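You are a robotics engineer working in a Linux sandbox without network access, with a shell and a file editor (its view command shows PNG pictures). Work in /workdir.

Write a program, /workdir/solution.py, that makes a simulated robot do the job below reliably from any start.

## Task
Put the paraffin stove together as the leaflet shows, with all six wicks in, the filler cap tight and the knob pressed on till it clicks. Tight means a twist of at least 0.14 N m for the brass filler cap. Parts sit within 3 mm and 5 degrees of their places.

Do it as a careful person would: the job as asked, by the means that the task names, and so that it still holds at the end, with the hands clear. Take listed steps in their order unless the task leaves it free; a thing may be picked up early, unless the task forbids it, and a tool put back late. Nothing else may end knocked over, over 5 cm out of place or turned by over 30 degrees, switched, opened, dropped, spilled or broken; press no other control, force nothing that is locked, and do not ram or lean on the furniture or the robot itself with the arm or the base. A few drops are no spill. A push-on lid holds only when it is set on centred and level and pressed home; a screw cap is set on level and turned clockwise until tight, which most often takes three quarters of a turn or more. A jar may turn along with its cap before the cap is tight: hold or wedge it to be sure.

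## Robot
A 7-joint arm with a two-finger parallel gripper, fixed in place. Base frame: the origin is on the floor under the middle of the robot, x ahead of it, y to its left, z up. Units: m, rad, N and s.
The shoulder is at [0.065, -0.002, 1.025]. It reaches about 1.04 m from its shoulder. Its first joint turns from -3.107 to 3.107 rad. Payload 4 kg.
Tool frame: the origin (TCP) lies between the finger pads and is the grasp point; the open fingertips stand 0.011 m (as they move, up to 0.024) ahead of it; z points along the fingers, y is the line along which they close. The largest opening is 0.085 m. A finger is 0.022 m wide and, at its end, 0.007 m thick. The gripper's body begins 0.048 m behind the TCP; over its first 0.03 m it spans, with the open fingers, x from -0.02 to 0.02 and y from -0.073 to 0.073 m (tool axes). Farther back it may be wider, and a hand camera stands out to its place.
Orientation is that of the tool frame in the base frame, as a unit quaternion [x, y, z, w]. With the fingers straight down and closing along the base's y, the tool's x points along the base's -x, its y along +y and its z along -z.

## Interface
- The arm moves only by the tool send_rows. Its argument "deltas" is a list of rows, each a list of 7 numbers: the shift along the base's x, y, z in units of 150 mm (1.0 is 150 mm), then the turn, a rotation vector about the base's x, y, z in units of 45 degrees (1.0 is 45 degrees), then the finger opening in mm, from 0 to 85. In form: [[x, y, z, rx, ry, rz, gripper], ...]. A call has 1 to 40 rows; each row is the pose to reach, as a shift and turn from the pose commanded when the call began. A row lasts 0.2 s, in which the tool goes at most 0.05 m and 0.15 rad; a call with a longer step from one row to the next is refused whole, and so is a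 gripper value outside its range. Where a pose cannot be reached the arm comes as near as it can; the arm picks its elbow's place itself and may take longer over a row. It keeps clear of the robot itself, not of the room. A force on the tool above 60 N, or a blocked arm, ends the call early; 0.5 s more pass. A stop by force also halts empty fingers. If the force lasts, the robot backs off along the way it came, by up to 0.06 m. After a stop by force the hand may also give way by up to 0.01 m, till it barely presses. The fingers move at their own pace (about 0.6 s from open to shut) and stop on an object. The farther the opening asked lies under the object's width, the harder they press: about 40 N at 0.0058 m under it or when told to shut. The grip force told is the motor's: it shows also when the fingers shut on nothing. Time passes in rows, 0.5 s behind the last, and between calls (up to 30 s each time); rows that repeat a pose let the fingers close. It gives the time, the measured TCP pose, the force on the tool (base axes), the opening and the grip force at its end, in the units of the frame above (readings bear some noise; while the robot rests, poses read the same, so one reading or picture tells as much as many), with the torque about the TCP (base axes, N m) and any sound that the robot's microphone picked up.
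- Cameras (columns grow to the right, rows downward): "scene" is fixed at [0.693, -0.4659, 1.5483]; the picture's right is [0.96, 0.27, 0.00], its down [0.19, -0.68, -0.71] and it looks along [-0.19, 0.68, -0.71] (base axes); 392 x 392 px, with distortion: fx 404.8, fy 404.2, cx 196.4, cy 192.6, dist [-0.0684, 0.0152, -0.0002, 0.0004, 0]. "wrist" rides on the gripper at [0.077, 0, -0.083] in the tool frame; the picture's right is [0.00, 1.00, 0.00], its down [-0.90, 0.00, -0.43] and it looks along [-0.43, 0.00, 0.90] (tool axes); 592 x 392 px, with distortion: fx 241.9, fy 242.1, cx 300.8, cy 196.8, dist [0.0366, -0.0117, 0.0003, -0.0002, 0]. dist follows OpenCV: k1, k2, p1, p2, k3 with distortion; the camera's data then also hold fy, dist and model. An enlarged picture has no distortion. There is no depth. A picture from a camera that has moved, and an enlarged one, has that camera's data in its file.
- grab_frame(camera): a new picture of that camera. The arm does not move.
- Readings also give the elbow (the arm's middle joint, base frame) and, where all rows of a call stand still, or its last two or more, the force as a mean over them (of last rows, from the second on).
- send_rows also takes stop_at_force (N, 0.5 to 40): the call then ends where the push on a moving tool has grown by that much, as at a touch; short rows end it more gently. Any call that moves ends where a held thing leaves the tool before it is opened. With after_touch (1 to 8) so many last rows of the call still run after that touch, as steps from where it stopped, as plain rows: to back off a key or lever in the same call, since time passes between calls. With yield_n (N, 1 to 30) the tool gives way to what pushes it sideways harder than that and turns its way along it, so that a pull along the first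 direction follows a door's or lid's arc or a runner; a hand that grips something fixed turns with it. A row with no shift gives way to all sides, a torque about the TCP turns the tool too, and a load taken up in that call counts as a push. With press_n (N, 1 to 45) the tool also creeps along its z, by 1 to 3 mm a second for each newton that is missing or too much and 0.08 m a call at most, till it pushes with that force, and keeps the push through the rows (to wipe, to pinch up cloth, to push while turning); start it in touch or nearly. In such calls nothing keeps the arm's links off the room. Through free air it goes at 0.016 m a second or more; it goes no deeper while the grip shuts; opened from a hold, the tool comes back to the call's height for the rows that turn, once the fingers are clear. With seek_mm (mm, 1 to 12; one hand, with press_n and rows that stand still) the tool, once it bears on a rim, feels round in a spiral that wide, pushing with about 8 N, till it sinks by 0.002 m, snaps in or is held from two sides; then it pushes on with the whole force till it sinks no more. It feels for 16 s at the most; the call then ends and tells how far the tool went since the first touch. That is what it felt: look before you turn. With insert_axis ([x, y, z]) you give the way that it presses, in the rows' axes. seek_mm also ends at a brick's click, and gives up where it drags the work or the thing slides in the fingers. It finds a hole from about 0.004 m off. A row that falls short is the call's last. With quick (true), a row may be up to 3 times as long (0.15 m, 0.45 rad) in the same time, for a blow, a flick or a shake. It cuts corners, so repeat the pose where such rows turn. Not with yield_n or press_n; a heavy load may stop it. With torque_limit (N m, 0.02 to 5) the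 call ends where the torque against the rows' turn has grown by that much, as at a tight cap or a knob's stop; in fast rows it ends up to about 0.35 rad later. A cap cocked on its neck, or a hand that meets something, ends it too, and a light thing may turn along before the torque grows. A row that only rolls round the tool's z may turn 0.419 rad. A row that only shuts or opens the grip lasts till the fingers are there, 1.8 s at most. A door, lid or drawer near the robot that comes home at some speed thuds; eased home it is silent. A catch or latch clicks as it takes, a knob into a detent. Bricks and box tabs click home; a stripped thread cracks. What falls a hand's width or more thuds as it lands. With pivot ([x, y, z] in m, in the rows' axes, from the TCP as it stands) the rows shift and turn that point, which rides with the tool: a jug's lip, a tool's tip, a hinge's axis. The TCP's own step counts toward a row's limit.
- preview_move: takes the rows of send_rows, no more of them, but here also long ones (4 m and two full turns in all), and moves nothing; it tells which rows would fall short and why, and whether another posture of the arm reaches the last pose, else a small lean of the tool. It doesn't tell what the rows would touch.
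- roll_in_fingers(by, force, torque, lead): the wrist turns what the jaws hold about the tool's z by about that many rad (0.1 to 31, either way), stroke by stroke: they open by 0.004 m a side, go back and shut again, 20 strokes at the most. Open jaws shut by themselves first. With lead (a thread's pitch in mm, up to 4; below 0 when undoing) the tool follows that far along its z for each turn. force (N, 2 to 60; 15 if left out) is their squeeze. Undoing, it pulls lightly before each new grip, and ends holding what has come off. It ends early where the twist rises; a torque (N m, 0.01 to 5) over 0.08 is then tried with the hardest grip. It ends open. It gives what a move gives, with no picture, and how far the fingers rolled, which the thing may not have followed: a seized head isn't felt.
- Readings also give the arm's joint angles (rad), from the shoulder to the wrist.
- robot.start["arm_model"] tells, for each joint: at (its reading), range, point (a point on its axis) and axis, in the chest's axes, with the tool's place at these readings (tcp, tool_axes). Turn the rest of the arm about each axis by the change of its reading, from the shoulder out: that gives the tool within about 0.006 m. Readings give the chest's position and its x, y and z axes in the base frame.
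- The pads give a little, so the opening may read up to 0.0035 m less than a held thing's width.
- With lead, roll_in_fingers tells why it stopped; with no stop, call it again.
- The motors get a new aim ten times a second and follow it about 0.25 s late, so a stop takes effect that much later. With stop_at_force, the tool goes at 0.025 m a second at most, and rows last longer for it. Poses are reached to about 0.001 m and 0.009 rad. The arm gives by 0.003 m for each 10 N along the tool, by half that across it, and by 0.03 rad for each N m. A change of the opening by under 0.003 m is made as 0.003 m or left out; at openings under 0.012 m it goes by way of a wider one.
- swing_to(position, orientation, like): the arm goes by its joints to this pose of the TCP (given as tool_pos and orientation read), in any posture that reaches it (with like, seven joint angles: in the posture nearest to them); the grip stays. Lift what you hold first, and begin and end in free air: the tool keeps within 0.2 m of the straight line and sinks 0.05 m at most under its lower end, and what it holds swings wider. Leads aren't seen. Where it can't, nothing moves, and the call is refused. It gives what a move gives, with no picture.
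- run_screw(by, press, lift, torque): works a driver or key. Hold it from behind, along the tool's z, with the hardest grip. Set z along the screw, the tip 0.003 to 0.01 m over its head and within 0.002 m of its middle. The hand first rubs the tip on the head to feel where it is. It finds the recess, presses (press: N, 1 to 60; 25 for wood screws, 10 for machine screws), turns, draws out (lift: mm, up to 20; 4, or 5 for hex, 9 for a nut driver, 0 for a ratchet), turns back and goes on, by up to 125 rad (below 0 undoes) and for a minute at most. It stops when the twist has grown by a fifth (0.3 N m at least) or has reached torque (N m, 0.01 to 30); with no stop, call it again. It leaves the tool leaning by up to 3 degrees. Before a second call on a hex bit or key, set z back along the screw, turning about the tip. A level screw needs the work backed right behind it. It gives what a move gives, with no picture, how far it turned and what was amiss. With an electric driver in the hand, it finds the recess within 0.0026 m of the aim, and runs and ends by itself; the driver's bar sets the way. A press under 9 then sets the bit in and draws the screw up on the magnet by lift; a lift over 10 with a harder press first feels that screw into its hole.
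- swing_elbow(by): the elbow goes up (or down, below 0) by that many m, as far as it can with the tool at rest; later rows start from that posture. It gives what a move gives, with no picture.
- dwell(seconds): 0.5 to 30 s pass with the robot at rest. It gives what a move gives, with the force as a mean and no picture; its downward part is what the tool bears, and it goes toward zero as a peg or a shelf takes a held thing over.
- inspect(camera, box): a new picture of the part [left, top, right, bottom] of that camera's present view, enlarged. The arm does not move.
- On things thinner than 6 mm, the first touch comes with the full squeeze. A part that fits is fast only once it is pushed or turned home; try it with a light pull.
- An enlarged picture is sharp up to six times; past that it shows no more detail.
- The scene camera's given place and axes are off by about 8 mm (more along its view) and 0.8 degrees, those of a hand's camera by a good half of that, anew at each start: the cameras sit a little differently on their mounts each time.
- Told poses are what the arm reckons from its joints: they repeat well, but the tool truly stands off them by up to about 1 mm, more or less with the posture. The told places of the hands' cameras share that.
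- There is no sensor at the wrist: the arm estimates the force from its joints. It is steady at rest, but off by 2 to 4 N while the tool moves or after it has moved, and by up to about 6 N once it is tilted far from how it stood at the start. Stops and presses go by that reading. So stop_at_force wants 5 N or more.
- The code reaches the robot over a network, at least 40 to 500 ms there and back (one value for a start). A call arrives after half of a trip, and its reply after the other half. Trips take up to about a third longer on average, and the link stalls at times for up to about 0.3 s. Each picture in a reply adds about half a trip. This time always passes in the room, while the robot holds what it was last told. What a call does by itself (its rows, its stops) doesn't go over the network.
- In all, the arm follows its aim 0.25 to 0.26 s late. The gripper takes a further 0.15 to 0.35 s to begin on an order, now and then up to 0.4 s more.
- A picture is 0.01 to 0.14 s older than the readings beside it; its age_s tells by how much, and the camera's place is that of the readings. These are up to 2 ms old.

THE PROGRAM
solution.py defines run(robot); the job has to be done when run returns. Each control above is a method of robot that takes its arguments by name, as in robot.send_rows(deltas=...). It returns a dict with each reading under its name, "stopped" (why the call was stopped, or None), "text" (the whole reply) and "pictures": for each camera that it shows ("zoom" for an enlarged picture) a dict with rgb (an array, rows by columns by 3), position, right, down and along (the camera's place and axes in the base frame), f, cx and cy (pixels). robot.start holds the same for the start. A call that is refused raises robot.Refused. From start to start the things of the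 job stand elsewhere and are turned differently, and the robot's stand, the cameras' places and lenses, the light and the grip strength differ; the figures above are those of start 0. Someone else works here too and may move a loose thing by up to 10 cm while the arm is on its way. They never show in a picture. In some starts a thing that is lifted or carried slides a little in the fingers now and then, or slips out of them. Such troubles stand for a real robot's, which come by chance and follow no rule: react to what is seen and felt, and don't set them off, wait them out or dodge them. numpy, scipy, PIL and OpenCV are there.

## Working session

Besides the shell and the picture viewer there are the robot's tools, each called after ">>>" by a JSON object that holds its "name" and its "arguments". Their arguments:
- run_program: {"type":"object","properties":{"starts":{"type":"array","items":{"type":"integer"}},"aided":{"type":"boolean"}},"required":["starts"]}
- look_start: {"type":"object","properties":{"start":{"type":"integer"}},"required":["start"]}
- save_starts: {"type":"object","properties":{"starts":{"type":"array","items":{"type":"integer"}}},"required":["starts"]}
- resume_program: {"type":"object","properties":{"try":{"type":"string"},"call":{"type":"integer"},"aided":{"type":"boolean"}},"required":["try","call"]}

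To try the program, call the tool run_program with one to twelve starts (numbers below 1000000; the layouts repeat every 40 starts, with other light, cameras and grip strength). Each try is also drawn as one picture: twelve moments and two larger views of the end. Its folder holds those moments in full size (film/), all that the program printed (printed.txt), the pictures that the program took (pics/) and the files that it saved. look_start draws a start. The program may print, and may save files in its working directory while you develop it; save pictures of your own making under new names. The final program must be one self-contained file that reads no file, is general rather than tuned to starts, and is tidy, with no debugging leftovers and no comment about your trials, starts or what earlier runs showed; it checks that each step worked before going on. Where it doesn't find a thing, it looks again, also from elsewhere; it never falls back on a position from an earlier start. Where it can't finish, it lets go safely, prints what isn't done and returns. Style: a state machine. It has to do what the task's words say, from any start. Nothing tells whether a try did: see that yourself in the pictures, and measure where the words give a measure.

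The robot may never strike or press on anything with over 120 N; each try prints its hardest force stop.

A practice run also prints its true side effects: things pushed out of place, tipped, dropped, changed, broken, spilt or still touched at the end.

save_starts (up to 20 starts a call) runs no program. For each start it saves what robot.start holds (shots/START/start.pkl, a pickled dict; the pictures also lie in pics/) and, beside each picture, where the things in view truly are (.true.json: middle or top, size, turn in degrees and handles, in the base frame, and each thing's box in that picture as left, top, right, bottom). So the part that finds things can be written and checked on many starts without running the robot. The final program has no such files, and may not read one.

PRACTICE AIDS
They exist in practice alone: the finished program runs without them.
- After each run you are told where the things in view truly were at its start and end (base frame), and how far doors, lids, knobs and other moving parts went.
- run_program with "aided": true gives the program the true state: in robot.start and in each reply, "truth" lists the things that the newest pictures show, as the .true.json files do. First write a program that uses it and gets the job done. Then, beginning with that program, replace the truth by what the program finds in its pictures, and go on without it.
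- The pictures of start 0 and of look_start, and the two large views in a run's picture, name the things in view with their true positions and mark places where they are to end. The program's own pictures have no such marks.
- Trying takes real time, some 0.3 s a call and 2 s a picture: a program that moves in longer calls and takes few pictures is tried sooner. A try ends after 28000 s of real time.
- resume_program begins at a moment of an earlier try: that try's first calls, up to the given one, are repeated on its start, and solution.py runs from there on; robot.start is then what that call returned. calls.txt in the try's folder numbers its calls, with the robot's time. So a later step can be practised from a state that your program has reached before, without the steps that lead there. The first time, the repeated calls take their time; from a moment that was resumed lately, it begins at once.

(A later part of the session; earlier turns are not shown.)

```bash
cd /workdir && cat src/d_view.py
```

```text
# ---------------------------------------------------------------- pictures

def fingertip(width):
    """How far the fingertips stand ahead of the TCP at this opening."""
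    return np.sqrt(0.0575 ** 2 - (width / 2 - 0.0057) ** 2) - 0.033


def finger_boxes(width):
    """Boxes in the tool frame round what the wrist camera sees of the hand."""
    tip, half = fingertip(width), width / 2
    links = [[[-0.014, max(half - 0.008, 0.003), -0.1], [0.014, half + out * MM, tip - back * MM]]
             for out, back in ((16, 38), (33, 44), (40, 51), (47, 59), (56, 66))]
    one_side = np.array([
        [[-0.012, half - 0.0005, tip - 0.040], [0.012, half + 0.008, tip + 0.001]],
        [[-0.008, half, tip - 0.040], [0.008, half + 0.015, tip - 0.004]],
        [[-0.030, 0.0, -0.1], [0.030, 0.04, -0.066]], *links])
    return np.vstack([one_side, one_side * [1, -1, 1]])


def between_pads(points, width):
    """Which of these points in the tool frame lie between the finger pads."""
    return (abs(points - UP * (fingertip(width) - 0.019)) < (0.011, width / 2 + 0.002, 0.018)).all(-1)


# Points on edges in a shape's frame and in the camera's, with their normals in the picture, their cues, and how much
# of their length shows.
Edges = namedtuple("Edges", "points local normals cues weights")

NO_RODS = np.zeros((0, 9))
WHITE = 300     # the tone toward which a colour cast fades


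class Mount:
    """What has been learnt about a camera."""

    def __init__(self):
        self.offset = np.eye(4)     # where it truly sits, seen from where the robot tells that it sits
        self.anchor = None          # edges of the hand in a picture: points in the tool's frame, planes and weights
        self.gains = np.ones(3)     # what takes the colour cast out of its red, green and blue

    def balance(self, grey):
        """Sets the gains from the colour in which something grey shows."""
        cast = np.log((grey + 1) / (WHITE - grey) / (1.02, 1.05, 0.94))
        self.gains = np.exp(-0.8 * np.clip(cast - cast.mean(), -0.3, 0.3))


class View:
    """A picture, with its camera and the hand that shows in it."""

    def __init__(self, picture, mount, tool=None, width=None):
        self.rgb = picture["rgb"]
        self.focal, self.centre = picture["f"], np.array([picture["cx"], picture["cy"]])
        self.size = np.array(self.rgb.shape[1::-1])
        self.told = frame(picture["position"])
        u, _, vt = np.linalg.svd(np.transpose([picture["right"], picture["down"], picture["along"]]))
        self.told[:3, :3] = u @ vt
        self.mount, self.tool, self.width = mount, tool, width
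        self._layers = {}

    @property
    def camera(self):
        return self.told @ self.mount.offset

    @cached_property
    def smooth(self):
        tones, gains = cv2.GaussianBlur(self.rgb.astype(np.float32), (0, 0), 1.1), self.mount.gains.astype(np.float32)
        return tones * gains / (1 + (gains - 1) * tones / WHITE)

    @cached_property
    def _edges(self):
        """The picture's edge pixels, and the direction across each in units of a bin."""
        tone = np.sqrt(self.smooth + 10) * 250
        dx, dy = cv2.Sobel(tone, -1, 1, 0), cv2.Sobel(tone, -1, 0, 1)
        xx, xy, yy = (dx * dx).sum(2), (dx * dy).sum(2), (dy * dy).sum(2)
        strength = np.sqrt(xx + yy)
        across = np.arctan2(2 * xy, xx - yy) / 2
        floor = np.clip(np.percentile(strength, 25), 30, 150)
        slope = [np.clip(strength * part(across), -32000, 32000).astype(np.int16) for part in (np.cos, np.sin)]
        return cv2.Canny(*slope, 2.5 * floor, 5 * floor, L2gradient=True) > 0, across * EDGE_BINS / np.pi

    def region_of(self, seeds):
        """The smooth patches of the picture in which these points lie."""
        tone = np.log(cv2.GaussianBlur(self.smooth, (0, 0), 0.8) + 25)
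        slope = norm(np.dstack([cv2.Sobel(tone, -1, 1, 0), cv2.Sobel(tone, -1, 0, 1)])) / 8
        smooth = cv2.erode((slope < 0.035).astype(np.uint8), np.ones((3, 3)))
        labels = cv2.connectedComponents(smooth, connectivity=4)[1]
        pixels = self.project(seeds)
        columns, rows = pixels[self.holds(pixels)].astype(int).T
        votes = np.bincount(labels[rows, columns], minlength=labels.max() + 1)
        votes[0] = 0
        return cv2.dilate((votes >= 4)[labels].astype(np.uint8), np.ones((5, 5))) > 0

    def layer(self, index):
        """Each pixel's distance from the nearest edge of one direction, or from the nearest pixel of one colour."""
        if index not in self._layers:
            if index < EDGE_BINS:
                edges, across = self._edges
                marked = edges & (abs(wrap(across - index, EDGE_BINS)) < 0.85)
            else:
                marked = list(COLOURS.values())[index - EDGE_BINS](*cv2.split(self.smooth))
            self._layers[index] = np.minimum(cv2.distanceTransform((~marked).astype(np.uint8), cv2.DIST_L2, 3), 999)
        return self._layers[index]

    def pixels(self, local):
        """Where points given in the camera's frame fall in the picture."""
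        return local[..., :2] / np.maximum(local[..., 2:], 1e-3) * self.focal + self.centre

    def project(self, points):
        return self.pixels(apply(inverse(self.camera), points))

    def holds(self, pixels, margin=2):
        return ((pixels >= margin) & (pixels < self.size - 1 - margin)).all(-1)

    def colours(self, points):
        columns, rows = np.clip(self.project(points), 0, self.size - 1).astype(int).T
        return self.smooth[rows, columns]

    def tones(self, points):
        """How bright the picture is at these points."""
        return self.colours(points).sum(1)

    def shown(self, points, rods=NO_RODS):
        """Those of these points that are in view, past the hand and these solids."""
        return points[self.holds(self.project(points)) & self.unhidden(points, rods)]

    def on_plane(self, pixels, z):
        """The points at height z that these pixels show."""
        rays = np.c_[(pixels - self.centre) / self.focal, np.ones(len(pixels))] @ self.camera[:3, :3].T
        return origin(self.camera) + rays * (z - self.camera[2, 3]) / np.minimum(rays[:, 2:], -1e-3)

    def unhidden(self, points, rods):
        """Which points neither the hand nor one of these solids hides."""
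        eye = origin(self.camera)
        hidden = behind_rods(points, eye, rods)
        if self.tool is not None:
            to_tool = inverse(self.tool)
            hidden |= behind_boxes(apply(to_tool, points), apply(to_tool, eye), finger_boxes(self.width))
        return ~hidden

    def edges_of(self, shape, pose, blockers):
        """The edges of a shape that are not hidden."""
        eye = apply(inverse(pose), origin(self.camera))
        edges = shape.edges_from(eye)
        edges = edges[~behind_rods(edges[:, 0:3] + shape.dark * (edges[:, 0:3] - eye), eye, shape.rods)]
        edges = edges[self.unhidden(apply(pose, edges[:, 0:3]), blockers)]
        to_camera = inverse(self.camera) @ pose
        local = apply(to_camera, edges[:, 0:3])
        sight_plane = np.cross(unit(local), edges[:, 3:6] @ to_camera[:3, :3].T)
        sight_plane *= np.sign((sight_plane * (edges[:, 6:9] @ to_camera[:3, :3].T)).sum(1) + 1e-12)[:, None]
        return Edges(edges[:, 0:3], local, unit(sight_plane[:, :2]), edges[:, 9:12], norm(sight_plane))

    def paints_of(self, shape, pose, blockers):
        """The colour marks of a shape that are neither hidden nor in the fingers' shade: their points and layers."""
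        paints = np.vstack([shape.paints, shape.halos_from(apply(inverse(pose), origin(self.camera)))])
        seen = self.unhidden(apply(pose, paints[:, :3]), np.vstack([place_rods(pose, shape.rods), blockers]))
        if self.tool is not None:
            seen &= ~between_pads(apply(inverse(self.tool) @ pose, paints[:, :3]), min(self.width, 0.012))
        return paints[seen, :3], paints[seen, 3].astype(int)

    def agreement(self, points, layers, weights, poses, tolerance):
        """For each pose of these marks: the weight of those that agree with the picture, and of those in it."""
        hits, counts = np.zeros(len(poses)), np.zeros(len(poses))
        to_camera = np.tensordot(inverse(self.camera)[:3], poses.T, (1, 1)).astype(np.float32)
        points, weights = np.c_[points, np.ones(len(points))].astype(np.float32), weights.astype(np.float32)
        for index in np.unique(layers):
            (x, y, z), weight = points[layers == index] @ to_camera, weights[layers == index]
            scale = np.float32(self.focal) / np.maximum(z, 1e-3)
            u, v = x * scale + np.float32(self.centre[0]), y * scale + np.float32(self.centre[1])
            distance = cv2.remap(self.layer(index), u, v, cv2.INTER_NEAREST, borderValue=-1)
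            limit = np.float32(tolerance) * scale * (1 if index < EDGE_BINS else 0.5) + 1.2
            inside = distance >= 0
            hits += weight @ (np.maximum(1 - (distance / limit) ** 2, 0) * inside)
            counts += weight @ inside
        return np.array([hits, counts])

    def find_edges(self, pixels, normals, cues, reach):
        """Looks along each normal, up to reach pixels either way, for an edge: its offset, and a weight."""
        steps = np.arange(-np.ceil(reach) - 1, np.ceil(reach) + 1.1, 0.5)
        line = (pixels[:, None] + steps[:, None] * normals[:, None]).astype(np.float32)
        colours = cv2.remap(self.smooth, line[..., 0], line[..., 1], cv2.INTER_LINEAR)
        fall = (colours[:, :-4] - colours[:, 4:]) / 2
        strength = np.where(cues.any(1)[:, None], (fall * cues[:, None]).sum(2), norm(fall) * 0.8)
        before, here, after = strength[:, :-2], strength[:, 1:-1], strength[:, 2:]
        steps = steps[3:-3]
        peaks = (here >= before) & (here > after) & (here > 1.2)
        merit = np.sqrt(np.maximum(here, 0)) * peaks * np.exp(-0.7 * (steps / reach) ** 2)
        best = np.arange(len(pixels)), merit.argmax(1)
        bend = np.minimum(before[best] - 2 * here[best] + after[best], -1e-6)
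        offsets = steps[best[1]] + 0.25 * (before[best] - after[best]) / bend * peaks[best]
        inside = self.holds(line[:, 0]) & self.holds(line[:, -1])
        return offsets, peaks[best] * inside * np.minimum(here[best] / 5, 1)


# ---------------------------------------------------------------- finding shapes in pictures

NO_SHIFT = np.zeros((1, 3))
CELL = 0.09
PLAY_UNITS = np.repeat([MM, DEG], 3)
SCATTER = np.vstack([np.zeros(6), np.random.default_rng(0).uniform(-1, 1, (6000, 6))])


class Match(namedtuple("Match", "score size pose")):
    """A pose of a shape, the share of its edges and colours that the pictures confirm, and how much of it shows."""

    @property
    def merit(self):
        return (self.score - 0.1) * self.size

    def beats(self, other):
        """Whether it explains the pictures clearly better than a match that is likelier in itself."""
        return self.merit > 1.2 * other.merit + 5 and self.score > other.score + 0.15


NO_MATCH = Match(0, 0, None)


def best_of(matches):
    return max(matches, key=lambda found: found.merit, default=NO_MATCH)


def clearest(matches):
    return max(matches, key=lambda found: found.score, default=NO_MATCH)


def match_among(views, shape, pose, trials, tolerance, blockers):
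    """The best of these trial poses, which all lie near a pose."""
    edge, paint = np.zeros((2, len(trials))), np.zeros((2, len(trials)))
    middles = trials[:, :3, :3] @ shape.middle + trials[:, :3, 3]
    box = np.array(list(product(*zip(middles.min(0) - shape.extent, middles.max(0) + shape.extent))))
    for view in views:
        corners = view.project(box)
        if (corners.max(0) < 0).any() or (corners.min(0) > view.size).any():
            continue
        edges = view.edges_of(shape, pose, blockers)
        bins = np.round(np.arctan2(*edges.normals.T[::-1]) * EDGE_BINS / np.pi).astype(int) % EDGE_BINS
        edge += view.agreement(edges.points, bins, edges.weights, trials, tolerance)
        points, layers = view.paints_of(shape, pose, blockers)
        paint += view.agreement(points, layers, np.ones(len(layers)), trials, tolerance)
    few = 0.06 * (len(shape.edges) + 2 * len(shape.sides))
    scores = edge[0] / (edge[1] + few) * (paint[0] + 1) / (paint[1] + 1.5)
    best = scores.argmax()
    return Match(scores[best], edge[1, best], trials[best])


def match(views, shape, pose, shifts=NO_SHIFT, tolerance=0.7 * MM, blockers=NO_RODS):
    """Tries a shape at each shift from a pose and gives the best."""
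    trials = np.tile(pose, (len(shifts), 1, 1))
    trials[:, :3, 3] += shifts
    return match_among(views, shape, pose, trials, tolerance, blockers)


def best_match(views, shape, poses, shifts=NO_SHIFT, tolerance=0.7 * MM, blockers=NO_RODS):
    return best_of(match(views, shape, pose, shifts, tolerance, blockers) for pose in poses)


def hunt(views, shape, pose, spans, pivot, blockers=NO_RODS):
    """Closes in on a pose that is off by up to three shifts (mm) and three turns (degrees) in the frame pivot."""
    spans, on_pivot = spans * PLAY_UNITS, inverse(pivot) @ pose
    levers = np.r_[1, 1, 1, norm(np.cross(np.eye(3)[:, None], apply(on_pivot, shape.skin))).max(1)]
    sizes = MM * 1.15 ** np.arange(30)
    while True:
        counts = np.maximum(2 * spans * levers / sizes[:, None], 1).prod(1)
        size = sizes[np.argmax(counts < len(SCATTER) / 2)]
        offsets = SCATTER[:int(4 * counts[0]) + 20] * spans
        trials = frames(offsets[:, :3], offsets[:, 3:])
        found = match_among(views, shape, pivot @ on_pivot, pivot @ trials @ on_pivot, max(0.8 * size, MM), blockers)
        if size == sizes[0]:
            return found
        on_pivot = inverse(pivot) @ found.pose
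        spans = np.minimum(spans, np.maximum(spans / 2, size / levers)) * 0.9


def sight(view, shape, pose, reach, blockers):
    """Pairs a shape's edge points with edges in a picture, each given as a plane through the camera."""
    edges = view.edges_of(shape, pose, blockers)
    points, local, normals, cues, weights = (part[view.holds(view.pixels(edges.local))] for part in edges)
    if not len(points):
        return view, points, local, weights
    pixels, pixel_size = view.pixels(local), np.median(local[:, 2]) / view.focal
    offsets, strengths = view.find_edges(pixels, normals, cues, max(reach / pixel_size, 1.5))
    rays = (pixels + offsets[:, None] * normals - view.centre) / view.focal
    planes = unit(np.c_[normals, -(normals * rays).sum(1)])
    return view, points, planes, weights * strengths / (0.4 * MM + pixel_size) ** 2


def fit(views, shape, pose, play, pivot=None, blockers=NO_RODS, reaches=(1.5, 1, 0.6, 0.5), apparent=None):
    """Moves a shape till its edges lie on those in the pictures.

    play tells how far the pose may be off: three shifts (mm) and three turns (degrees) in the frame pivot.
    reaches tell how far (mm) edges are looked for in each round. Given the pose at which the shape appears in each
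    single view, the camera's mount is fitted too.
    """
    pivot = pose if pivot is None else pivot
    mount = views[0].mount
    play = np.r_[play, (4, 4, 8, 0.6, 0.6, 0.6) if apparent else np.zeros(6)] * np.tile(PLAY_UNITS, 2)
    change = np.r_[np.zeros(6), origin(mount.offset), rotvec_of(mount.offset)]
    fitted = pose
    for number, reach in enumerate(np.multiply(reaches, MM)):
        apart = apparent and number == 0
        sights = [sight(view, shape, apparent[k] if apart else fitted, reach, blockers) for k, view in enumerate(views)]
        for softness in (30, 10, 3, 1, 1, 1) if apart else (1, 1, 1, 1):
            matrix, vector = np.eye(12), -change / np.maximum(play, 1e-9) * (play > 0)
            for view, points, planes, weights in sights:
                to_camera = inverse(view.camera)
                local = apply(to_camera @ fitted, points)
                errors = (local * planes).sum(1)
                pivot_planes = planes @ (to_camera @ pivot)[:3, :3]
                levers = apply(inverse(pivot) @ fitted, points) - change[:3]
                slopes = play * np.c_[pivot_planes, np.cross(levers, pivot_planes), -planes, -np.cross(local, planes)]
                weighted = slopes.T * (weights / (1 + (3 * errors / reach / softness) ** 2))
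                matrix, vector = matrix + weighted @ slopes, vector - weighted @ errors
                if apparent and mount.anchor:
                    points, planes, weights = mount.anchor
                    local = apply(to_camera @ view.tool, points)
                    slopes = play * np.c_[np.zeros((len(points), 6)), -planes, -np.cross(local, planes)]
                    weighted = slopes.T * weights
                    matrix, vector = matrix + weighted @ slopes, vector - weighted @ (local * planes).sum(1)
            change += play * np.linalg.solve(matrix, vector)
            fitted = pivot @ frame(change[0:3], change[3:6]) @ inverse(pivot) @ pose
            if apparent:
                mount.offset = frame(change[6:9], change[9:12])
    return match(views, shape, fitted, blockers=blockers)


def scan(views, shape, stances, cells, step, count, ground=None, blockers=NO_RODS):
    """Tries a shape in each stance all over these cells, resting on the ground. Gives the best matches that differ."""
    found, best, square = [], [], grid(CELL / 2, step)
    for stance in stances:
        underside = shape.underside(stance, 1.6 * step) if ground else None
        for cell in cells:
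            pose = moved(stance, cell)
            shifts = ground.rests(underside + cell, pose, shape, square, step) if ground else square
            if len(shifts):
                usual = shifts.mean(0)
                found.append(match(views, shape, moved(pose, usual), shifts - usual, step * 0.7, blockers))
    for candidate in sorted(found, key=lambda other: -other.merit):
        if len(best) < count and all(shape.apart(candidate.pose, other.pose) > 5 * step for other in best):
            best.append(candidate)
    return best


def settle(views, shape, pose, reach, turn=0.0, blockers=NO_RODS):
    """Fits a thing that rests as in this pose, but may stand up to reach away and be turned up to turn."""
    step = max(reach / 12, 0.8 * MM)
    poses = [turned(pose, UP * angle, apply(pose, shape.middle)) for angle in np.arange(-turn, turn + 1e-6, 2 * DEG)]
    rough = best_match(views, shape, poses, grid(reach, step), max(step, 1.2 * MM), blockers).pose
    play = (3, 3, 0.3, 0, 0, 2 if turn else 0)
    stayed, shifted = (fit(views, shape, start, play, frame(apply(start, shape.middle)), blockers)
                       for start in (pose, rough))
    return stayed if stayed.score > shifted.score - 0.02 else shifted


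def polish(views, shape, pose, step, spins, blockers):
    """Fits a thing in all its freedoms, from a pose that is off by a step or two and by any of these spins."""
    cube = np.array(list(product((-1, -0.5, 0, 0.5, 1), repeat=3)))
    pose = best_match(views, shape, [pose @ spin(angle) for angle in spins], cube * step, step * 0.7, blockers).pose
    for size in (step, 0.6 * step, 0.35 * step):
        turns = grid(1, 1) * size / shape.extent * 1.3
        poses = [pose @ turned(np.eye(4), turn, shape.middle) for turn in turns]
        pose = best_match(views, shape, poses, cube * size * 1.5, max(size * 0.7, MM), blockers).pose
    play = (2, 2, 2, 4, 4, 3 if len(spins) > 1 else 0)
    return fit(views, shape, pose, play, pose @ frame(shape.middle), blockers)
```

```bash
cd /workdir && cat src/e_arm.py
```

```text
# ---------------------------------------------------------------- the arm

UPPER_ARM, FOREARM, WRIST_TO_TCP = 0.4208, 0.3143, 0.31
LONGEST_REACH = 0.72    # from the shoulder to the middle of the wrist
MOST_BEND = 2.0         # between the forearm and the fingers
EASY_JOINTS = np.array([0.0, 0.1, 0.0, 1.4, 0.0, 1.4, 0.0])
ROW_TURN = 0.13
GRIP_DEPTH = 8 * MM     # from the point that is gripped to the fingertips


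class Trouble(Exception):
    """A step did not go as planned."""


class Slipped(Trouble):
    """The part has left the fingers."""


class NotThere(Trouble):
    """The part is not where it was thought to be."""


class FellShort(Trouble):
    """The arm cannot take a pose from its present posture."""


def wrist_of(tool):
    """The middle of the wrist, from the shoulder."""
    return origin(tool) - WRIST_TO_TCP * axis(tool) - SHOULDER


def forearm_to(wrist):
    """The direction of the forearm with the elbow up."""
    stretch = norm(wrist)
    droop = np.arccos(np.clip((FOREARM ** 2 + stretch ** 2 - UPPER_ARM ** 2) / (2 * FOREARM * stretch), -1, 1))
    return apply(frame(rotvec=compass(bearing(wrist) + np.pi / 2) * droop), wrist / stretch)


def lean_of(tool):
    """The turn that takes the fingers from straight down to where they point."""
    return swing(-UP, axis(tool))


def twist_of(tool):
    """How far the hand is turned about its fingers, from having its camera on the side away from the robot."""
    return wrap(heading_of(frame(rotvec=-lean_of(tool)) @ tool) - azimuth_of(origin(tool)))


def strain(tool):
    """How awkward a tool pose is for the arm; infinite unless it is reached with the elbow up and the hand dipped."""
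    wrist = wrist_of(tool)
    stretch = norm(wrist)
    if not 0.27 < stretch < LONGEST_REACH:
        return np.inf
    forearm, twist = forearm_to(wrist), twist_of(tool)
    bend, hinge = angle_between(forearm, axis(tool)), np.cross(forearm, axis(tool))
    dip = hinge @ compass(bearing(wrist) + np.pi / 2)
    roll = abs(twist + wrap(np.arctan2(hinge @ tool[:3, 0], -hinge @ tool[:3, 1]) - twist))
    if bend > MOST_BEND or dip < 0.1 or max(roll, abs(twist)) > 2.8:
        return np.inf
    return (max(stretch - 0.68, 0) * 25 + max(bend - 1.7, 0) * 3 + max(0.4 - dip, 0) * 4
            + 0.15 * roll + max(roll - 2.1, 0) * 2)


def within_reach(tool, pivot=(0, 0, 0)):
    """Leans a tool pose toward the robot, about a point in the tool's frame, as far as the arm needs to reach it."""
    side = compass(azimuth_of(origin(tool)) - np.pi / 2)
    for angle in np.arange(0, 45, 2) * DEG:
        leaning = turned(tool, side * angle, apply(tool, pivot)) if angle else tool
        wrist, share = wrist_of(leaning), 0.97 if angle else 1
        if norm(wrist) < LONGEST_REACH * share and angle_between(forearm_to(wrist), axis(leaning)) < MOST_BEND * share:
            return leaning
    return tool


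def drawn_back(tool, distance):
    return moved(tool, -axis(tool) * distance)


def hand_balls(width):
    """Balls (centre in the tool frame, radius) that fill the hand at this opening."""
    tip, half = fingertip(width) / MM, width / 2 / MM
    finger = [(x, half + 3.5, tip - back, 3.8) for x in (-7.5, 0, 7.5) for back in (3.5, 10, 17, 25, 33)]
    finger += [(0, half + 7.5, tip - back, 6) for back in (13, 21, 29, 37)]
    finger += [(x, half + 7, tip - 50, 10) for x in (-9, 9)] + [(x, half / 2 + 11, -55, 10) for x in (-9, 9)]
    finger += [(0, half + 20, tip - 50, 10), (0, 38 + 0.6 * half, -50, 10), (0, 52 + 0.25 * half, -70, 12)]
    finger += [(0, 20, -75, 25), (70, 25, -168, 22)]
    body = [(0, 0, z, 47) for z in (-118, -160, -210, -260, -310)]
    body += [(84, 0, -94, 19), (57, 0, -105, 9), (-48, 0, -95, 24)]
    return np.vstack([finger, np.multiply(finger, (1, -1, 1, 1)), body]) * MM


def place_balls(pose, balls):
    return np.c_[apply(pose, balls[:, :3]), balls[:, 3]]


def blend(a, b, shares):
    """Poses between two tool poses. The hand turns the way that does not wind up its wrist."""
    azimuths = azimuth_of(origin(a)), azimuth_of(origin(b))
    start, end = (np.r_[origin(tool), apply(spin(-azimuth), lean_of(tool)), twist_of(tool), azimuth]
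                  for tool, azimuth in zip((a, b), azimuths))
    change = end - start
    change[7] = wrap(change[7])
    if abs(wrap(change[6])) < 0.5:
        change[6] = wrap(change[6])
    return [frame(values[0:3], UP * values[7]) @ frame(rotvec=values[3:6]) @ hand_down((0, 0, 0), values[6])
            for values in start + np.outer(shares, change)]


def turn_along(poses):
    return sum(norm(rotvec_of(inverse(a) @ b)) for a, b in zip(poses, poses[1:]))


class Arm:
    """The robot's controls and cameras, in poses of the base frame."""

    def __init__(self, robot):
        self.robot = robot
        self.sounds = []
        self.holding = False
        self._read(robot.start)
        self.opening = min(self.width, 0.085)
        self.mount = Mount()
        self.finder = View(robot.start["pictures"]["wrist"], self.mount)
        self.camera_in_tool = inverse(self.tool) @ self.finder.told

    def _read(self, reply):
        self.tool = self.aim = frame(reply["tool_pos"], Rotation.from_quat(reply["orientation"]).as_rotvec())
        self.force, self.width = np.array(reply["wrist_force"]), reply["gripper_width"]
        self.joints = np.array(reply["joint angles"])
        self.sounds.append(str(reply.get("heard") or ""))
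        if self.holding and (self.width < 0.6 * MM or "left the tool" in (reply["stopped"] or "")):
            self.holding = False
            raise Slipped("the part has left the fingers")
        return reply

    def has_heard(self, word):
        return any(word in sound for sound in self.sounds)

    def _send(self, poses, **options):
        """Sends one row for each pose. Gives the reason if the robot stopped, and the number of rows that it tried."""
        rows = [[*(origin(pose) - origin(self.aim)) / 0.15, *rotvec_of(pose @ inverse(self.aim)) / (np.pi / 4),
                 self.opening / MM] for pose in poses]
        reply = self._read(self.robot.send_rows(deltas=np.array(rows).tolist(), **options))
        short = re.search(r"out of reach\D*(\d+)", reply["text"])
        tried = int(short[1]) if short else len(poses)
        if short and not reply["stopped"]:
            self.aim = poses[tried - 1]
        return reply["stopped"], tried

    def follow(self, waypoints, step, leeway, **options):
        """Goes through these poses, falling short by leeway at most. Gives the reason if the robot stopped."""
        poses = []
        for a, b in zip([self.aim, *waypoints], waypoints):
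            turn = turn_along(blend(a, b, np.linspace(0, 1, 5)))
            count = int(max(norm(origin(b) - origin(a)) / step, turn / ROW_TURN)) + 1
            poses += blend(a, b, np.arange(1, count + 1) / count)
        while poses:
            batch = poses[:38 if turn_along(poses[:38]) < 2.7 else 20]
            stopped, tried = self._send(batch + batch[-1:] * (len(batch) == len(poses)), **options)
            if stopped:
                return stopped
            if norm(origin(self.aim) - origin(self.tool)) + 0.1 * turn_along([self.aim, self.tool]) > leeway:
                raise FellShort("the arm fell short")
            poses = poses[tried:]
        return None

    def move(self, *waypoints, step=0.045, leeway=0.025):
        stopped = self.follow(waypoints, step, leeway)
        if stopped:
            raise Trouble(stopped)

    def travel(self, way, step=0.045):
        """Goes a long way through free air, and lifts the elbow if it has swung aside."""
        self.move(*way, step=step)
        if abs(self.joints[2]) > 0.4:
            self._read(self.robot.swing_elbow(by=0.3))

    def feel(self, pose, limit=6):
        """Goes gently to a pose and stops at a touch. Tells whether there was one.

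        The force is only an estimate, so a stop far from the pose counts once a firmer push has got no farther.
        """
        left = np.inf
        for extra in (0, 4, 4, 4):
            if not self.follow([pose], 4 * MM, 5 * MM, stop_at_force=limit + extra):
                return False
            before, left = left, norm(origin(pose) - origin(self.tool))
            if left < 3 * MM or left > before - 1.5 * MM:
                break
        return True

    def rise(self, height):
        self.move(within_reach(moved(self.tool, UP * height)), step=0.01, leeway=np.inf)

    def nudge(self, shift):
        """Shifts the aim a little and waits, so that the force read is the one at rest."""
        self._send([moved(self.aim, shift)] * 2)

    def set_opening(self, opening):
        self.holding, self.opening = False, opening
        self._send([self.aim])

    def swing_to(self, pose, like=None):
        """Goes to a pose by the joints, ending near these angles, or else with the elbow up and the wrist unwound."""
        like = np.r_[azimuth_of(origin(pose)), EASY_JOINTS[1:6], twist_of(pose)] if like is None else like
        self._read(self.robot.swing_to(position=origin(pose).tolist(), like=like.tolist(),
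                                       orientation=Rotation.from_matrix(pose[:3, :3]).as_quat().tolist()))

    def tool_at(self, joints):
        """The tool's pose at these joint angles."""
        model, pose = self.robot.start["arm_model"], frame(self.robot.start["chest position"])
        for point, direction, change in zip(model["point"], model["axis"], joints - model["at"]):
            pose = pose @ turned(np.eye(4), unit(direction) * change, point)
        return pose @ frame(model["tcp"], Rotation.from_matrix(np.transpose(model["tool_axes"])).as_rotvec())

    def unwind(self):
        """Lifts the wrist high and then takes the easiest posture, in swings so short that their way is known."""
        easy = np.r_[azimuth_of(origin(self.tool)), EASY_JOINTS[1:]]
        for goal in (np.where([0, 1, 0, 1, 0, 0, 0], easy, self.joints), easy):
            count = int(abs(goal - self.joints).max() / 0.5) + 1
            for joints in np.linspace(self.joints, goal, count + 1)[1:]:
                self.swing_to(self.tool_at(joints), joints)

    def screw(self, turns, torque, lead):
        """Turns what lies between the fingers clockwise. Tells whether the twist rose to the torque."""
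        reply = self._read(self.robot.roll_in_fingers(by=2 * np.pi * turns, force=20, torque=torque, lead=lead))
        self.opening = min(self.width, 0.085)
        return "torque" in (reply["stopped"] or "")

    def photo(self, points=None, margin=0.0):
        """A wrist picture, enlarged to these points and a margin round them."""
        size = self.finder.size
        low, high = np.zeros(2), size
        if points is not None:
            local = apply(inverse(self.tool @ self.camera_in_tool @ self.mount.offset), points)
            pixels = np.clip(self.finder.pixels(local), 0, size)
            middle = (pixels.min(0) + pixels.max(0)) / 2
            half = np.ptp(pixels, axis=0) * 0.52 + margin * self.finder.focal / max(np.median(local[:, 2]), 0.05)
            half = size * np.clip((half / size).max(), 1 / 11, 1 / 2)
            middle = np.clip(middle, half, size - half)
            low, high = middle - half, middle + half
        reply = self.robot.inspect(camera="wrist", box=np.r_[low, high].round().astype(int).tolist())
        return View(reply["pictures"]["zoom"], self.mount, self.tool, self.width)

    def scene(self):
        return View(self.robot.grab_frame(camera="scene")["pictures"]["scene"], Mount())
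```

```bash
cd /workdir && cat src/h_job.py
```

```text
# ---------------------------------------------------------------- the job

CAP_TORQUE, CAP_LEAD = 0.25, 2.0    # N m, mm
MOST_TRIES = 16                     # for one step


class Hopeless(Exception):
    """The job cannot be finished."""


class Job:
    """The state machine. Each state is a method that gives the next state, or None at the end."""

    def __init__(self, robot):
        self.robot = robot
        self.arm, self.room = Arm(robot), Room()
        self.eyes = Eyes(self.arm, self.room)
        self.surveys = self.steps_done = 0
        self.part = self.grip = None
        self.waiting = None     # the step's own part, while another one is taken out of its way
        self.gripped = None     # the part's pose in the tool's frame when it was gripped, or after it last slid
        self.held = None        # the same, as last measured
        self.tries = self.detours = self.misses = 0
        self.failed = []        # tool poses that have gone wrong in this step
        self.phantoms = []      # places where the part has seemed to be in this step, but was not
        self.target = None      # the tool pose that the hand is on its way to
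        self.trouble = None

    @property
    def step(self):
        return STEPS[self.steps_done]

    def run(self):
        state = self.find_tank
        while state:
            try:
                state = state()
            except (Trouble, self.robot.Refused) as trouble:
                print(f"{state.__name__}: {trouble}")
                self.trouble, state = trouble, self.again(self.recover)
            except Hopeless as reason:
                print(f"{state.__name__}: {reason}")
                state = self.give_up

    def again(self, state):
        """The state with which to try once more, unless the step has been tried too often."""
        self.tries += 1
        return state if self.tries < MOST_TRIES else self.give_up

    def planner(self):
        return Planner(self.room, self.part, None if self.waiting else self.step, self.failed, self.detours)

    # ---- finding the things

    def find_tank(self):
        arm, eyes, room = self.arm, self.eyes, self.room
        room.tank.pose = None
        arm.move(within_reach(moved(arm.tool, UP * max(room.table + 0.42 - arm.tool[2, 3], 0))))
        all_round = [at_height(SHOULDER + 0.55 * compass(angle * DEG), room.table) for angle in (45, 0, 90, -45, -90)]
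        for place in eyes.green_places(arm.scene()) + all_round:
            arm.swing_to(viewpoint(place, 0.42, azimuth_of(place), arm, room))
            room.tank.pose = eyes.spot_tank()
            if room.tank.pose is not None and eyes.calibrate():
                return self.survey
        raise Hopeless("the tank is not to be seen")

    def survey(self):
        room = self.room
        self.eyes.survey(self.surveys)
        self.surveys += 1
        missing = any(thing.pose is None for thing in (room.rack, *room.parts))
        return self.survey if missing and self.surveys < 3 else self.choose_part

    def choose_part(self):
        """Takes up the next step."""
        room = self.room
        self.tries, self.detours, self.failed, self.phantoms, self.waiting = 0, 0, [], [], None
        if self.steps_done == len(STEPS):
            return self.finish
        for part in room.seated():
            if part.step is self.step:
                self.part = part
                return self.fasten
        self.part = self.easiest_part()
        return self.search if self.part.pose is None else self.approach

    def easiest_part(self):
        """The step's part that is nearest the stove. One that lies flat and well clear is kept for a near seat."""
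        def effort(part):
            if part.pose is None:
                return np.inf
            distance = flat_distance(part.middle, self.room.tank.middle)
            return distance + (distance > 0.2 and part.middle[2] < self.room.table + 0.012)

        return min(self.room.loose(self.step.kind), key=effort)

    def search(self):
        """Finds a part that is not where it was thought to be."""
        room, part = self.room, self.part
        if part.base is room.rack and self.eyes.follow_rack():
            return self.approach
        part.lose()
        self.eyes.find_stove()
        if not self.eyes.search(part, self.phantoms):
            raise Hopeless(f"the {part.kind.name} is not to be seen")
        for step in room.open_steps(part.kind):
            if room.is_on_seat(part.pose, step):
                part.base, part.step = room.tank, step
                return self.fasten if step is self.step else self.choose_part
        if flat_distance(part.middle, room.tank.middle) < 0.1 and part.middle[2] > room.table + 0.05:
            part.base = room.tank
        self.part = part if self.waiting else self.easiest_part()
        return self.approach

    # ---- taking a part to its seat

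    def approach(self):
        """Goes to the part, and measures it from high above and from near by."""
        arm, eyes, part = self.arm, self.eyes, self.part
        self.grip = self.planner().best_grip()[1]
        if self.grip is None:
            return self.make_room
        self.target, on_part = self.grip.tool, inverse(part.pose) @ self.grip.tool
        arm.opening = self.grip.opening
        eyes.cruise_over(drawn_back(self.target, 0.045))
        if eyes.measure_loose(part):
            arm.move(drawn_back(part.pose @ on_part, 0.045), step=0.018)
            if eyes.measure_loose(part):
                self.target = part.pose @ on_part
                return self.take_hold
        raise NotThere(f"the {part.kind.name} is not where it was")

    def make_room(self):
        """Frees a part that the hand cannot get at: another that stands round it is set aside, or it is shoved."""
        part = self.part
        around = [other for other in self.room.loose() if other is not part and other.pose is not None
                  and flat_distance(other.middle, part.middle) < 0.75 * other.shape.extent - part.shape.extent / 2]
        if around and not self.waiting:
            self.waiting, self.part = part, around[0]
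            return self.again(self.approach)
        return self.shove

    def shove(self):
        """Pushes the part with the shut fingers to where there is more room."""
        arm, tools = self.arm, self.planner().best_shove()
        if tools is None:
            raise Hopeless(f"the {self.part.kind.name} lies where the hand cannot get at it")
        self.target, arm.opening = tools[0], 0
        self.eyes.cruise_over(drawn_back(self.target, 0.04))
        arm.move(drawn_back(self.target, 0.04), step=0.018)
        self.reach(self.target)
        arm.feel(tools[1])
        arm.move(within_reach(drawn_back(arm.tool, 0.04)), step=0.01)
        self.failed.append(self.target)
        return self.again(self.search)

    def reach(self, tool):
        """Goes gently to a pose at which the fingertips may just touch something."""
        arm = self.arm
        if arm.feel(tool, 8):
            if norm(origin(tool) - origin(arm.tool)) > 3 * MM:
                raise Trouble("the hand met something")
            arm.nudge(UP * 0.8 * MM)

    def take_hold(self):
        arm, part, tool, width = self.arm, self.part, self.target, self.grip.width
        arm.move(drawn_back(tool, 0.03))
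        self.reach(tool)
        arm.set_opening(0)
        if not max(width - 3 * MM, 0.8 * MM) < arm.width < width + 3 * MM:
            raise NotThere(f"the fingers did not close on the {part.kind.name}")
        self.held = moved(inverse(arm.tool) @ tool, origin(inverse(arm.tool) @ tool) * (0, -1, 0)) @ self.grip.held
        arm.holding, arm.sounds, part.base, self.gripped, self.misses = True, [], None, self.held, 0
        return self.carry

    def check_hold(self):
        """Measures the part in the hand. Tells whether it still sits there about as it did."""
        before = self.held
        self.held, has_slid = self.eyes.measure_held(self.part, self.gripped)
        self.gripped = self.held if has_slid else self.gripped
        self.part.pose = self.arm.tool @ self.held
        return self.part.shape.apart(before, self.held) < 6 * MM

    def lift_toward(self, planner):
        """Lifts the part, and takes it toward the target till it is high enough. Gives the rest of the way."""
        arm, room, shape = self.arm, self.room, self.part.shape
        load = apply(self.held, np.vstack([shape.skin, shape.middle]))
        balls = np.vstack([hand_balls(arm.width), np.c_[load, np.full(len(load), 2 * MM)]])
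        stove_top = max(thing.skin[:, 2].max() for thing in (room.tank, *room.seated())) + 4 * MM
        columns = np.vstack([columns_over(planner.rods), [*room.tank.middle[:2], 0.16, stove_top]])
        way = route(arm.tool, self.target, balls, columns, room.table, 0.016, planner.ground)
        summit = int(np.argmax([pose[2, 3] > way[-1][2, 3] - 2 * MM for pose in way]))
        lifts = np.arange(0.02, way[0][2, 3] - arm.tool[2, 3] - 0.02, 0.02)
        arm.move(*[within_reach(moved(arm.tool, UP * lift), origin(self.held)) for lift in lifts], way[0], step=0.012)
        if summit:
            arm.move(*way[1:summit + 1], step=0.03)
        return way[summit:]

    def carry(self):
        """Takes the part over its seat or its resting place, with a look at it before it passes over the stove."""
        planner = self.planner()
        setting = (planner.best_setting(self.held, self.grip.width, aside=self.misses > 2)[1]
                   or planner.best_setting(self.held, self.grip.width)[1])
        if setting is None:
            raise Hopeless(f"there is no way to set the {self.part.kind.name} down")
        self.target = setting.tool
        way = self.lift_toward(planner)
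        if not self.check_hold():
            return self.again(self.carry)
        self.arm.travel(way, step=0.03)
        return self.line_up if setting.on_seat else self.set_down

    def tool_for(self, height):
        """The tool pose that holds the part level and straight over its seat, its foot at this height."""
        pose, seat = self.target @ self.held, self.room.seat(self.step)
        pose = turned(pose, swing(axis(pose), UP), origin(pose))
        if self.part.kind.symmetry:
            pose = turned(pose, UP * wrap(yaw(seat) - yaw(pose), self.part.kind.symmetry), origin(pose))
        return moved(pose, at_height(origin(seat), self.room.table + height) - origin(pose)) @ inverse(self.held)

    def line_up(self):
        """Brings the part just over its guide, measuring it and the stove till they agree."""
        arm, room, part, step = self.arm, self.room, self.part, self.step
        for _ in range(6):
            planned, steady = origin(room.seat(step)), self.check_hold()
            if not self.eyes.measure_stove(planned):
                raise Trouble("the tank is not where it was")
            if not steady or flat_distance(planned, origin(room.seat(step))) > 0.012:
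                return self.again(self.carry)
            wanted = self.tool_for((step.entry + 5) * MM)
            off = origin(wanted @ self.held) - origin(part.pose)
            if norm(off[:2]) < 1.2 * MM and abs(off[2]) < 4 * MM and tilt_of(part.pose) < 1.2 * DEG:
                break
            if off[2] < -6 * MM and norm(off[:2]) > 3 * MM:
                arm.move(moved(arm.tool, at_height(off, 0)), step=0.01)
            if arm.feel(wanted, 8):
                arm.rise(0.012)
        return self.lower

    def lower(self):
        """Lowers the part till it rests on its seat, or till it will slide home by itself."""
        arm, room, part, step = self.arm, self.room, self.part, self.step
        planned = (self.target @ self.held)[2, 3] - room.table
        seat = step.seat[2] * MM
        arm.feel(self.tool_for(np.clip(planned, seat + 1.5 * MM, seat + 21 * MM) if step.drop else seat - 2 * MM))
        part.pose = arm.tool @ self.held
        if part.pose[2, 3] - room.table < (step.entry - 6 if step.drop else step.seat[2] + 3.5) * MM:
            return self.let_go
        arm.rise(room.table + (step.entry + 5) * MM - part.pose[2, 3])
        self.misses += 1
        return self.again(self.line_up if self.misses <= 2 else self.carry)

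    def release(self):
        arm = self.arm
        arm.set_opening(self.grip.width + RELEASE_BY)
        arm.move(within_reach(drawn_back(arm.tool, 0.045)), step=0.01)

    def let_go(self):
        """Leaves the part on its seat and checks that it is there."""
        room, part = self.room, self.part
        self.release()
        part.pose = frame(origin(room.seat(self.step)), UP * yaw(part.pose))
        found = self.eyes.measure_seated(part)
        if found.score < STILL_THERE or not room.is_on_seat(found.pose, self.step):
            raise Trouble(f"the {part.kind.name} is not seen on its seat")
        part.pose, part.base, part.step = found.pose, room.tank, self.step
        return self.fasten

    def set_down(self):
        """Puts the part on bare table, to take a better hold of it or to have it out of the way."""
        self.arm.feel(moved(self.target, -UP * 3 * MM))
        if self.arm.tool[2, 3] > self.target[2, 3] + 8 * MM:
            raise Trouble(f"the {self.part.kind.name} met something on its way down")
        self.part.pose = self.target @ self.held
        self.release()
        self.detours += not self.waiting
        self.part, self.waiting = self.waiting or self.part, None
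        return self.again(self.search)

    # ---- making the knob and the cap fast

    def fasten(self):
        return {KNOB: self.press_knob, CAP: self.tighten_cap}.get(self.part.kind, self.step_done)

    def fast_height(self):
        return self.room.table + (self.step.seat[2] - self.step.sink) * MM

    def go_over(self, point, opening, pitches):
        """Takes the hand over a point. Gives the steepest tool pose in reach that has the fingertips there."""
        arm, room = self.arm, self.room
        rods, balls = room.obstacles(without=[self.part]), hand_balls(opening)
        tools = [hand_down(point, azimuth_of(point) + turn, pitch) @ frame(-UP * fingertip(opening))
                 for pitch, turn in product(pitches, np.arange(-90, 91, 15) * DEG)]
        choices = [(strain(tool) + strain(moved(tool, UP * 0.03)) + 10 * pitch_of(tool), tool) for tool in tools]
        self.target = cheapest(choices, lambda tool: crowding(place_balls(tool, balls), rods, room.table))[1]
        if self.target is None:
            raise Hopeless(f"the {self.part.kind.name} is out of reach")
        self.eyes.cruise_over(moved(self.target, UP * 0.03))
        return self.target

    def press_knob(self):
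        """Presses on the knob with the shut fingertips, harder and harder and always straight down, till it clicks."""
        arm, part = self.arm, self.part
        if not arm.has_heard("snap"):
            arm.opening = 0
            tool = self.go_over(apply(part.pose, UP * 18 * MM), 0, np.arange(0, 21, 4) * DEG)
            if pitch_of(tool) > DEG:
                tool = moved(tool, compass(heading_of(tool)) * 8 * MM + UP * 0.011 * np.sin(pitch_of(tool)))
            arm.move(moved(tool, UP * 0.02), moved(tool, UP * 0.004), step=0.015)
            arm.nudge(np.zeros(3))
            rest, inward = arm.force.copy(), -compass(azimuth_of(origin(tool)))
            arm.feel(moved(tool, -UP * 0.004), 5)
            for push in (8, 14, 20, 26, 32, 38, 44, 50, 50):
                if not arm.has_heard("snap"):
                    missing = UP * push - (arm.force - rest)
                    arm.nudge((-missing * (0.3, 0.3, 0.65) + inward * missing[2] * 0.1) * MM)
            arm.rise(0.05)
        if not arm.has_heard("snap"):
            raise Trouble("the knob did not click")
        part.pose[2, 3] = self.fast_height()
        return self.step_done

    def tighten_cap(self):
        """Screws the cap down till the twist says that it is tight, and sees that it has gone home."""
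        arm, part = self.arm, self.part
        width = CAP.holds[0].width * MM
        arm.opening = width + OPEN_BY
        tool = self.go_over(apply(part.pose, UP * 3 * MM), width, [0])
        arm.move(moved(tool, UP * 0.018), step=0.015)
        if arm.feel(tool, 8):
            raise Trouble("the hand met something")
        tight = arm.screw(3.5, CAP_TORQUE, CAP_LEAD)
        arm.set_opening(width + OPEN_BY)
        arm.rise(0.045)
        part.pose[2, 3] = self.fast_height()
        if not tight or not self.eyes.measure_stove():
            raise Trouble("the cap did not get tight")
        found = self.eyes.measure_seated(part, play_up=2)
        if found.score < STILL_THERE or found.pose[2, 3] > self.fast_height() + 2.5 * MM:
            raise Trouble("the cap has not gone home")
        return self.step_done

    def step_done(self):
        self.steps_done += 1
        return self.choose_part

    # ---- trouble, and the end

    def recover(self):
        """Backs away from what went wrong, and goes on with the part in the hand or looks for it again."""
        arm, part = self.arm, self.part
        if isinstance(self.trouble, Slipped):
            part.pose = arm.tool @ self.held
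        elif self.target is not None:
            self.failed.append(self.target)
        if isinstance(self.trouble, NotThere):
            self.phantoms.append(part.middle)
        if part is not None and not arm.holding and self.grip is not None:
            arm.set_opening(max(arm.opening, self.grip.width + RELEASE_BY))
            arm.follow([within_reach(drawn_back(arm.tool, 0.04))], 4 * MM, np.inf, stop_at_force=15)
        arm.rise(0.04)
        if isinstance(self.trouble, FellShort):
            arm.rise(max(self.room.table + 0.3 - arm.tool[2, 3], 0))
            arm.unwind()
        if part is None:
            return self.survey if self.surveys else self.find_tank
        self.misses += 1
        return self.carry if arm.holding else self.search

    def give_up(self):
        """Tells what is left undone, sets down what the hand holds and takes the hand clear."""
        arm = self.arm
        print("Not done:", ", ".join(step.kind.name for step in STEPS[self.steps_done:]))
        for action in (self.go_aside, self.put_down, lambda: arm.rise(0.1)):
            try:
                action()
            except (Trouble, self.robot.Refused) as trouble:
                print(f"give_up: {trouble}")

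    def go_aside(self):
        """Takes what the hand holds over bare table, if there is a place for it."""
        if self.arm.holding:
            planner = self.planner()
            setting = planner.best_setting(self.held, self.grip.width, aside=True)[1]
            if setting:
                self.target = setting.tool
                self.arm.move(*self.lift_toward(planner), step=0.03)

    def put_down(self):
        """Lowers what the hand holds till it rests on something, and lets go of it."""
        arm = self.arm
        if arm.holding:
            lowest = apply(arm.tool @ self.held, self.part.shape.skin)[:, 2].min()
            arm.feel(moved(arm.tool, UP * (self.room.table - 3 * MM - lowest)))
            self.release()

    def finish(self):
        self.arm.rise(0.08)
        print("The stove is complete.")


def run(robot):
    Job(robot).run()
```

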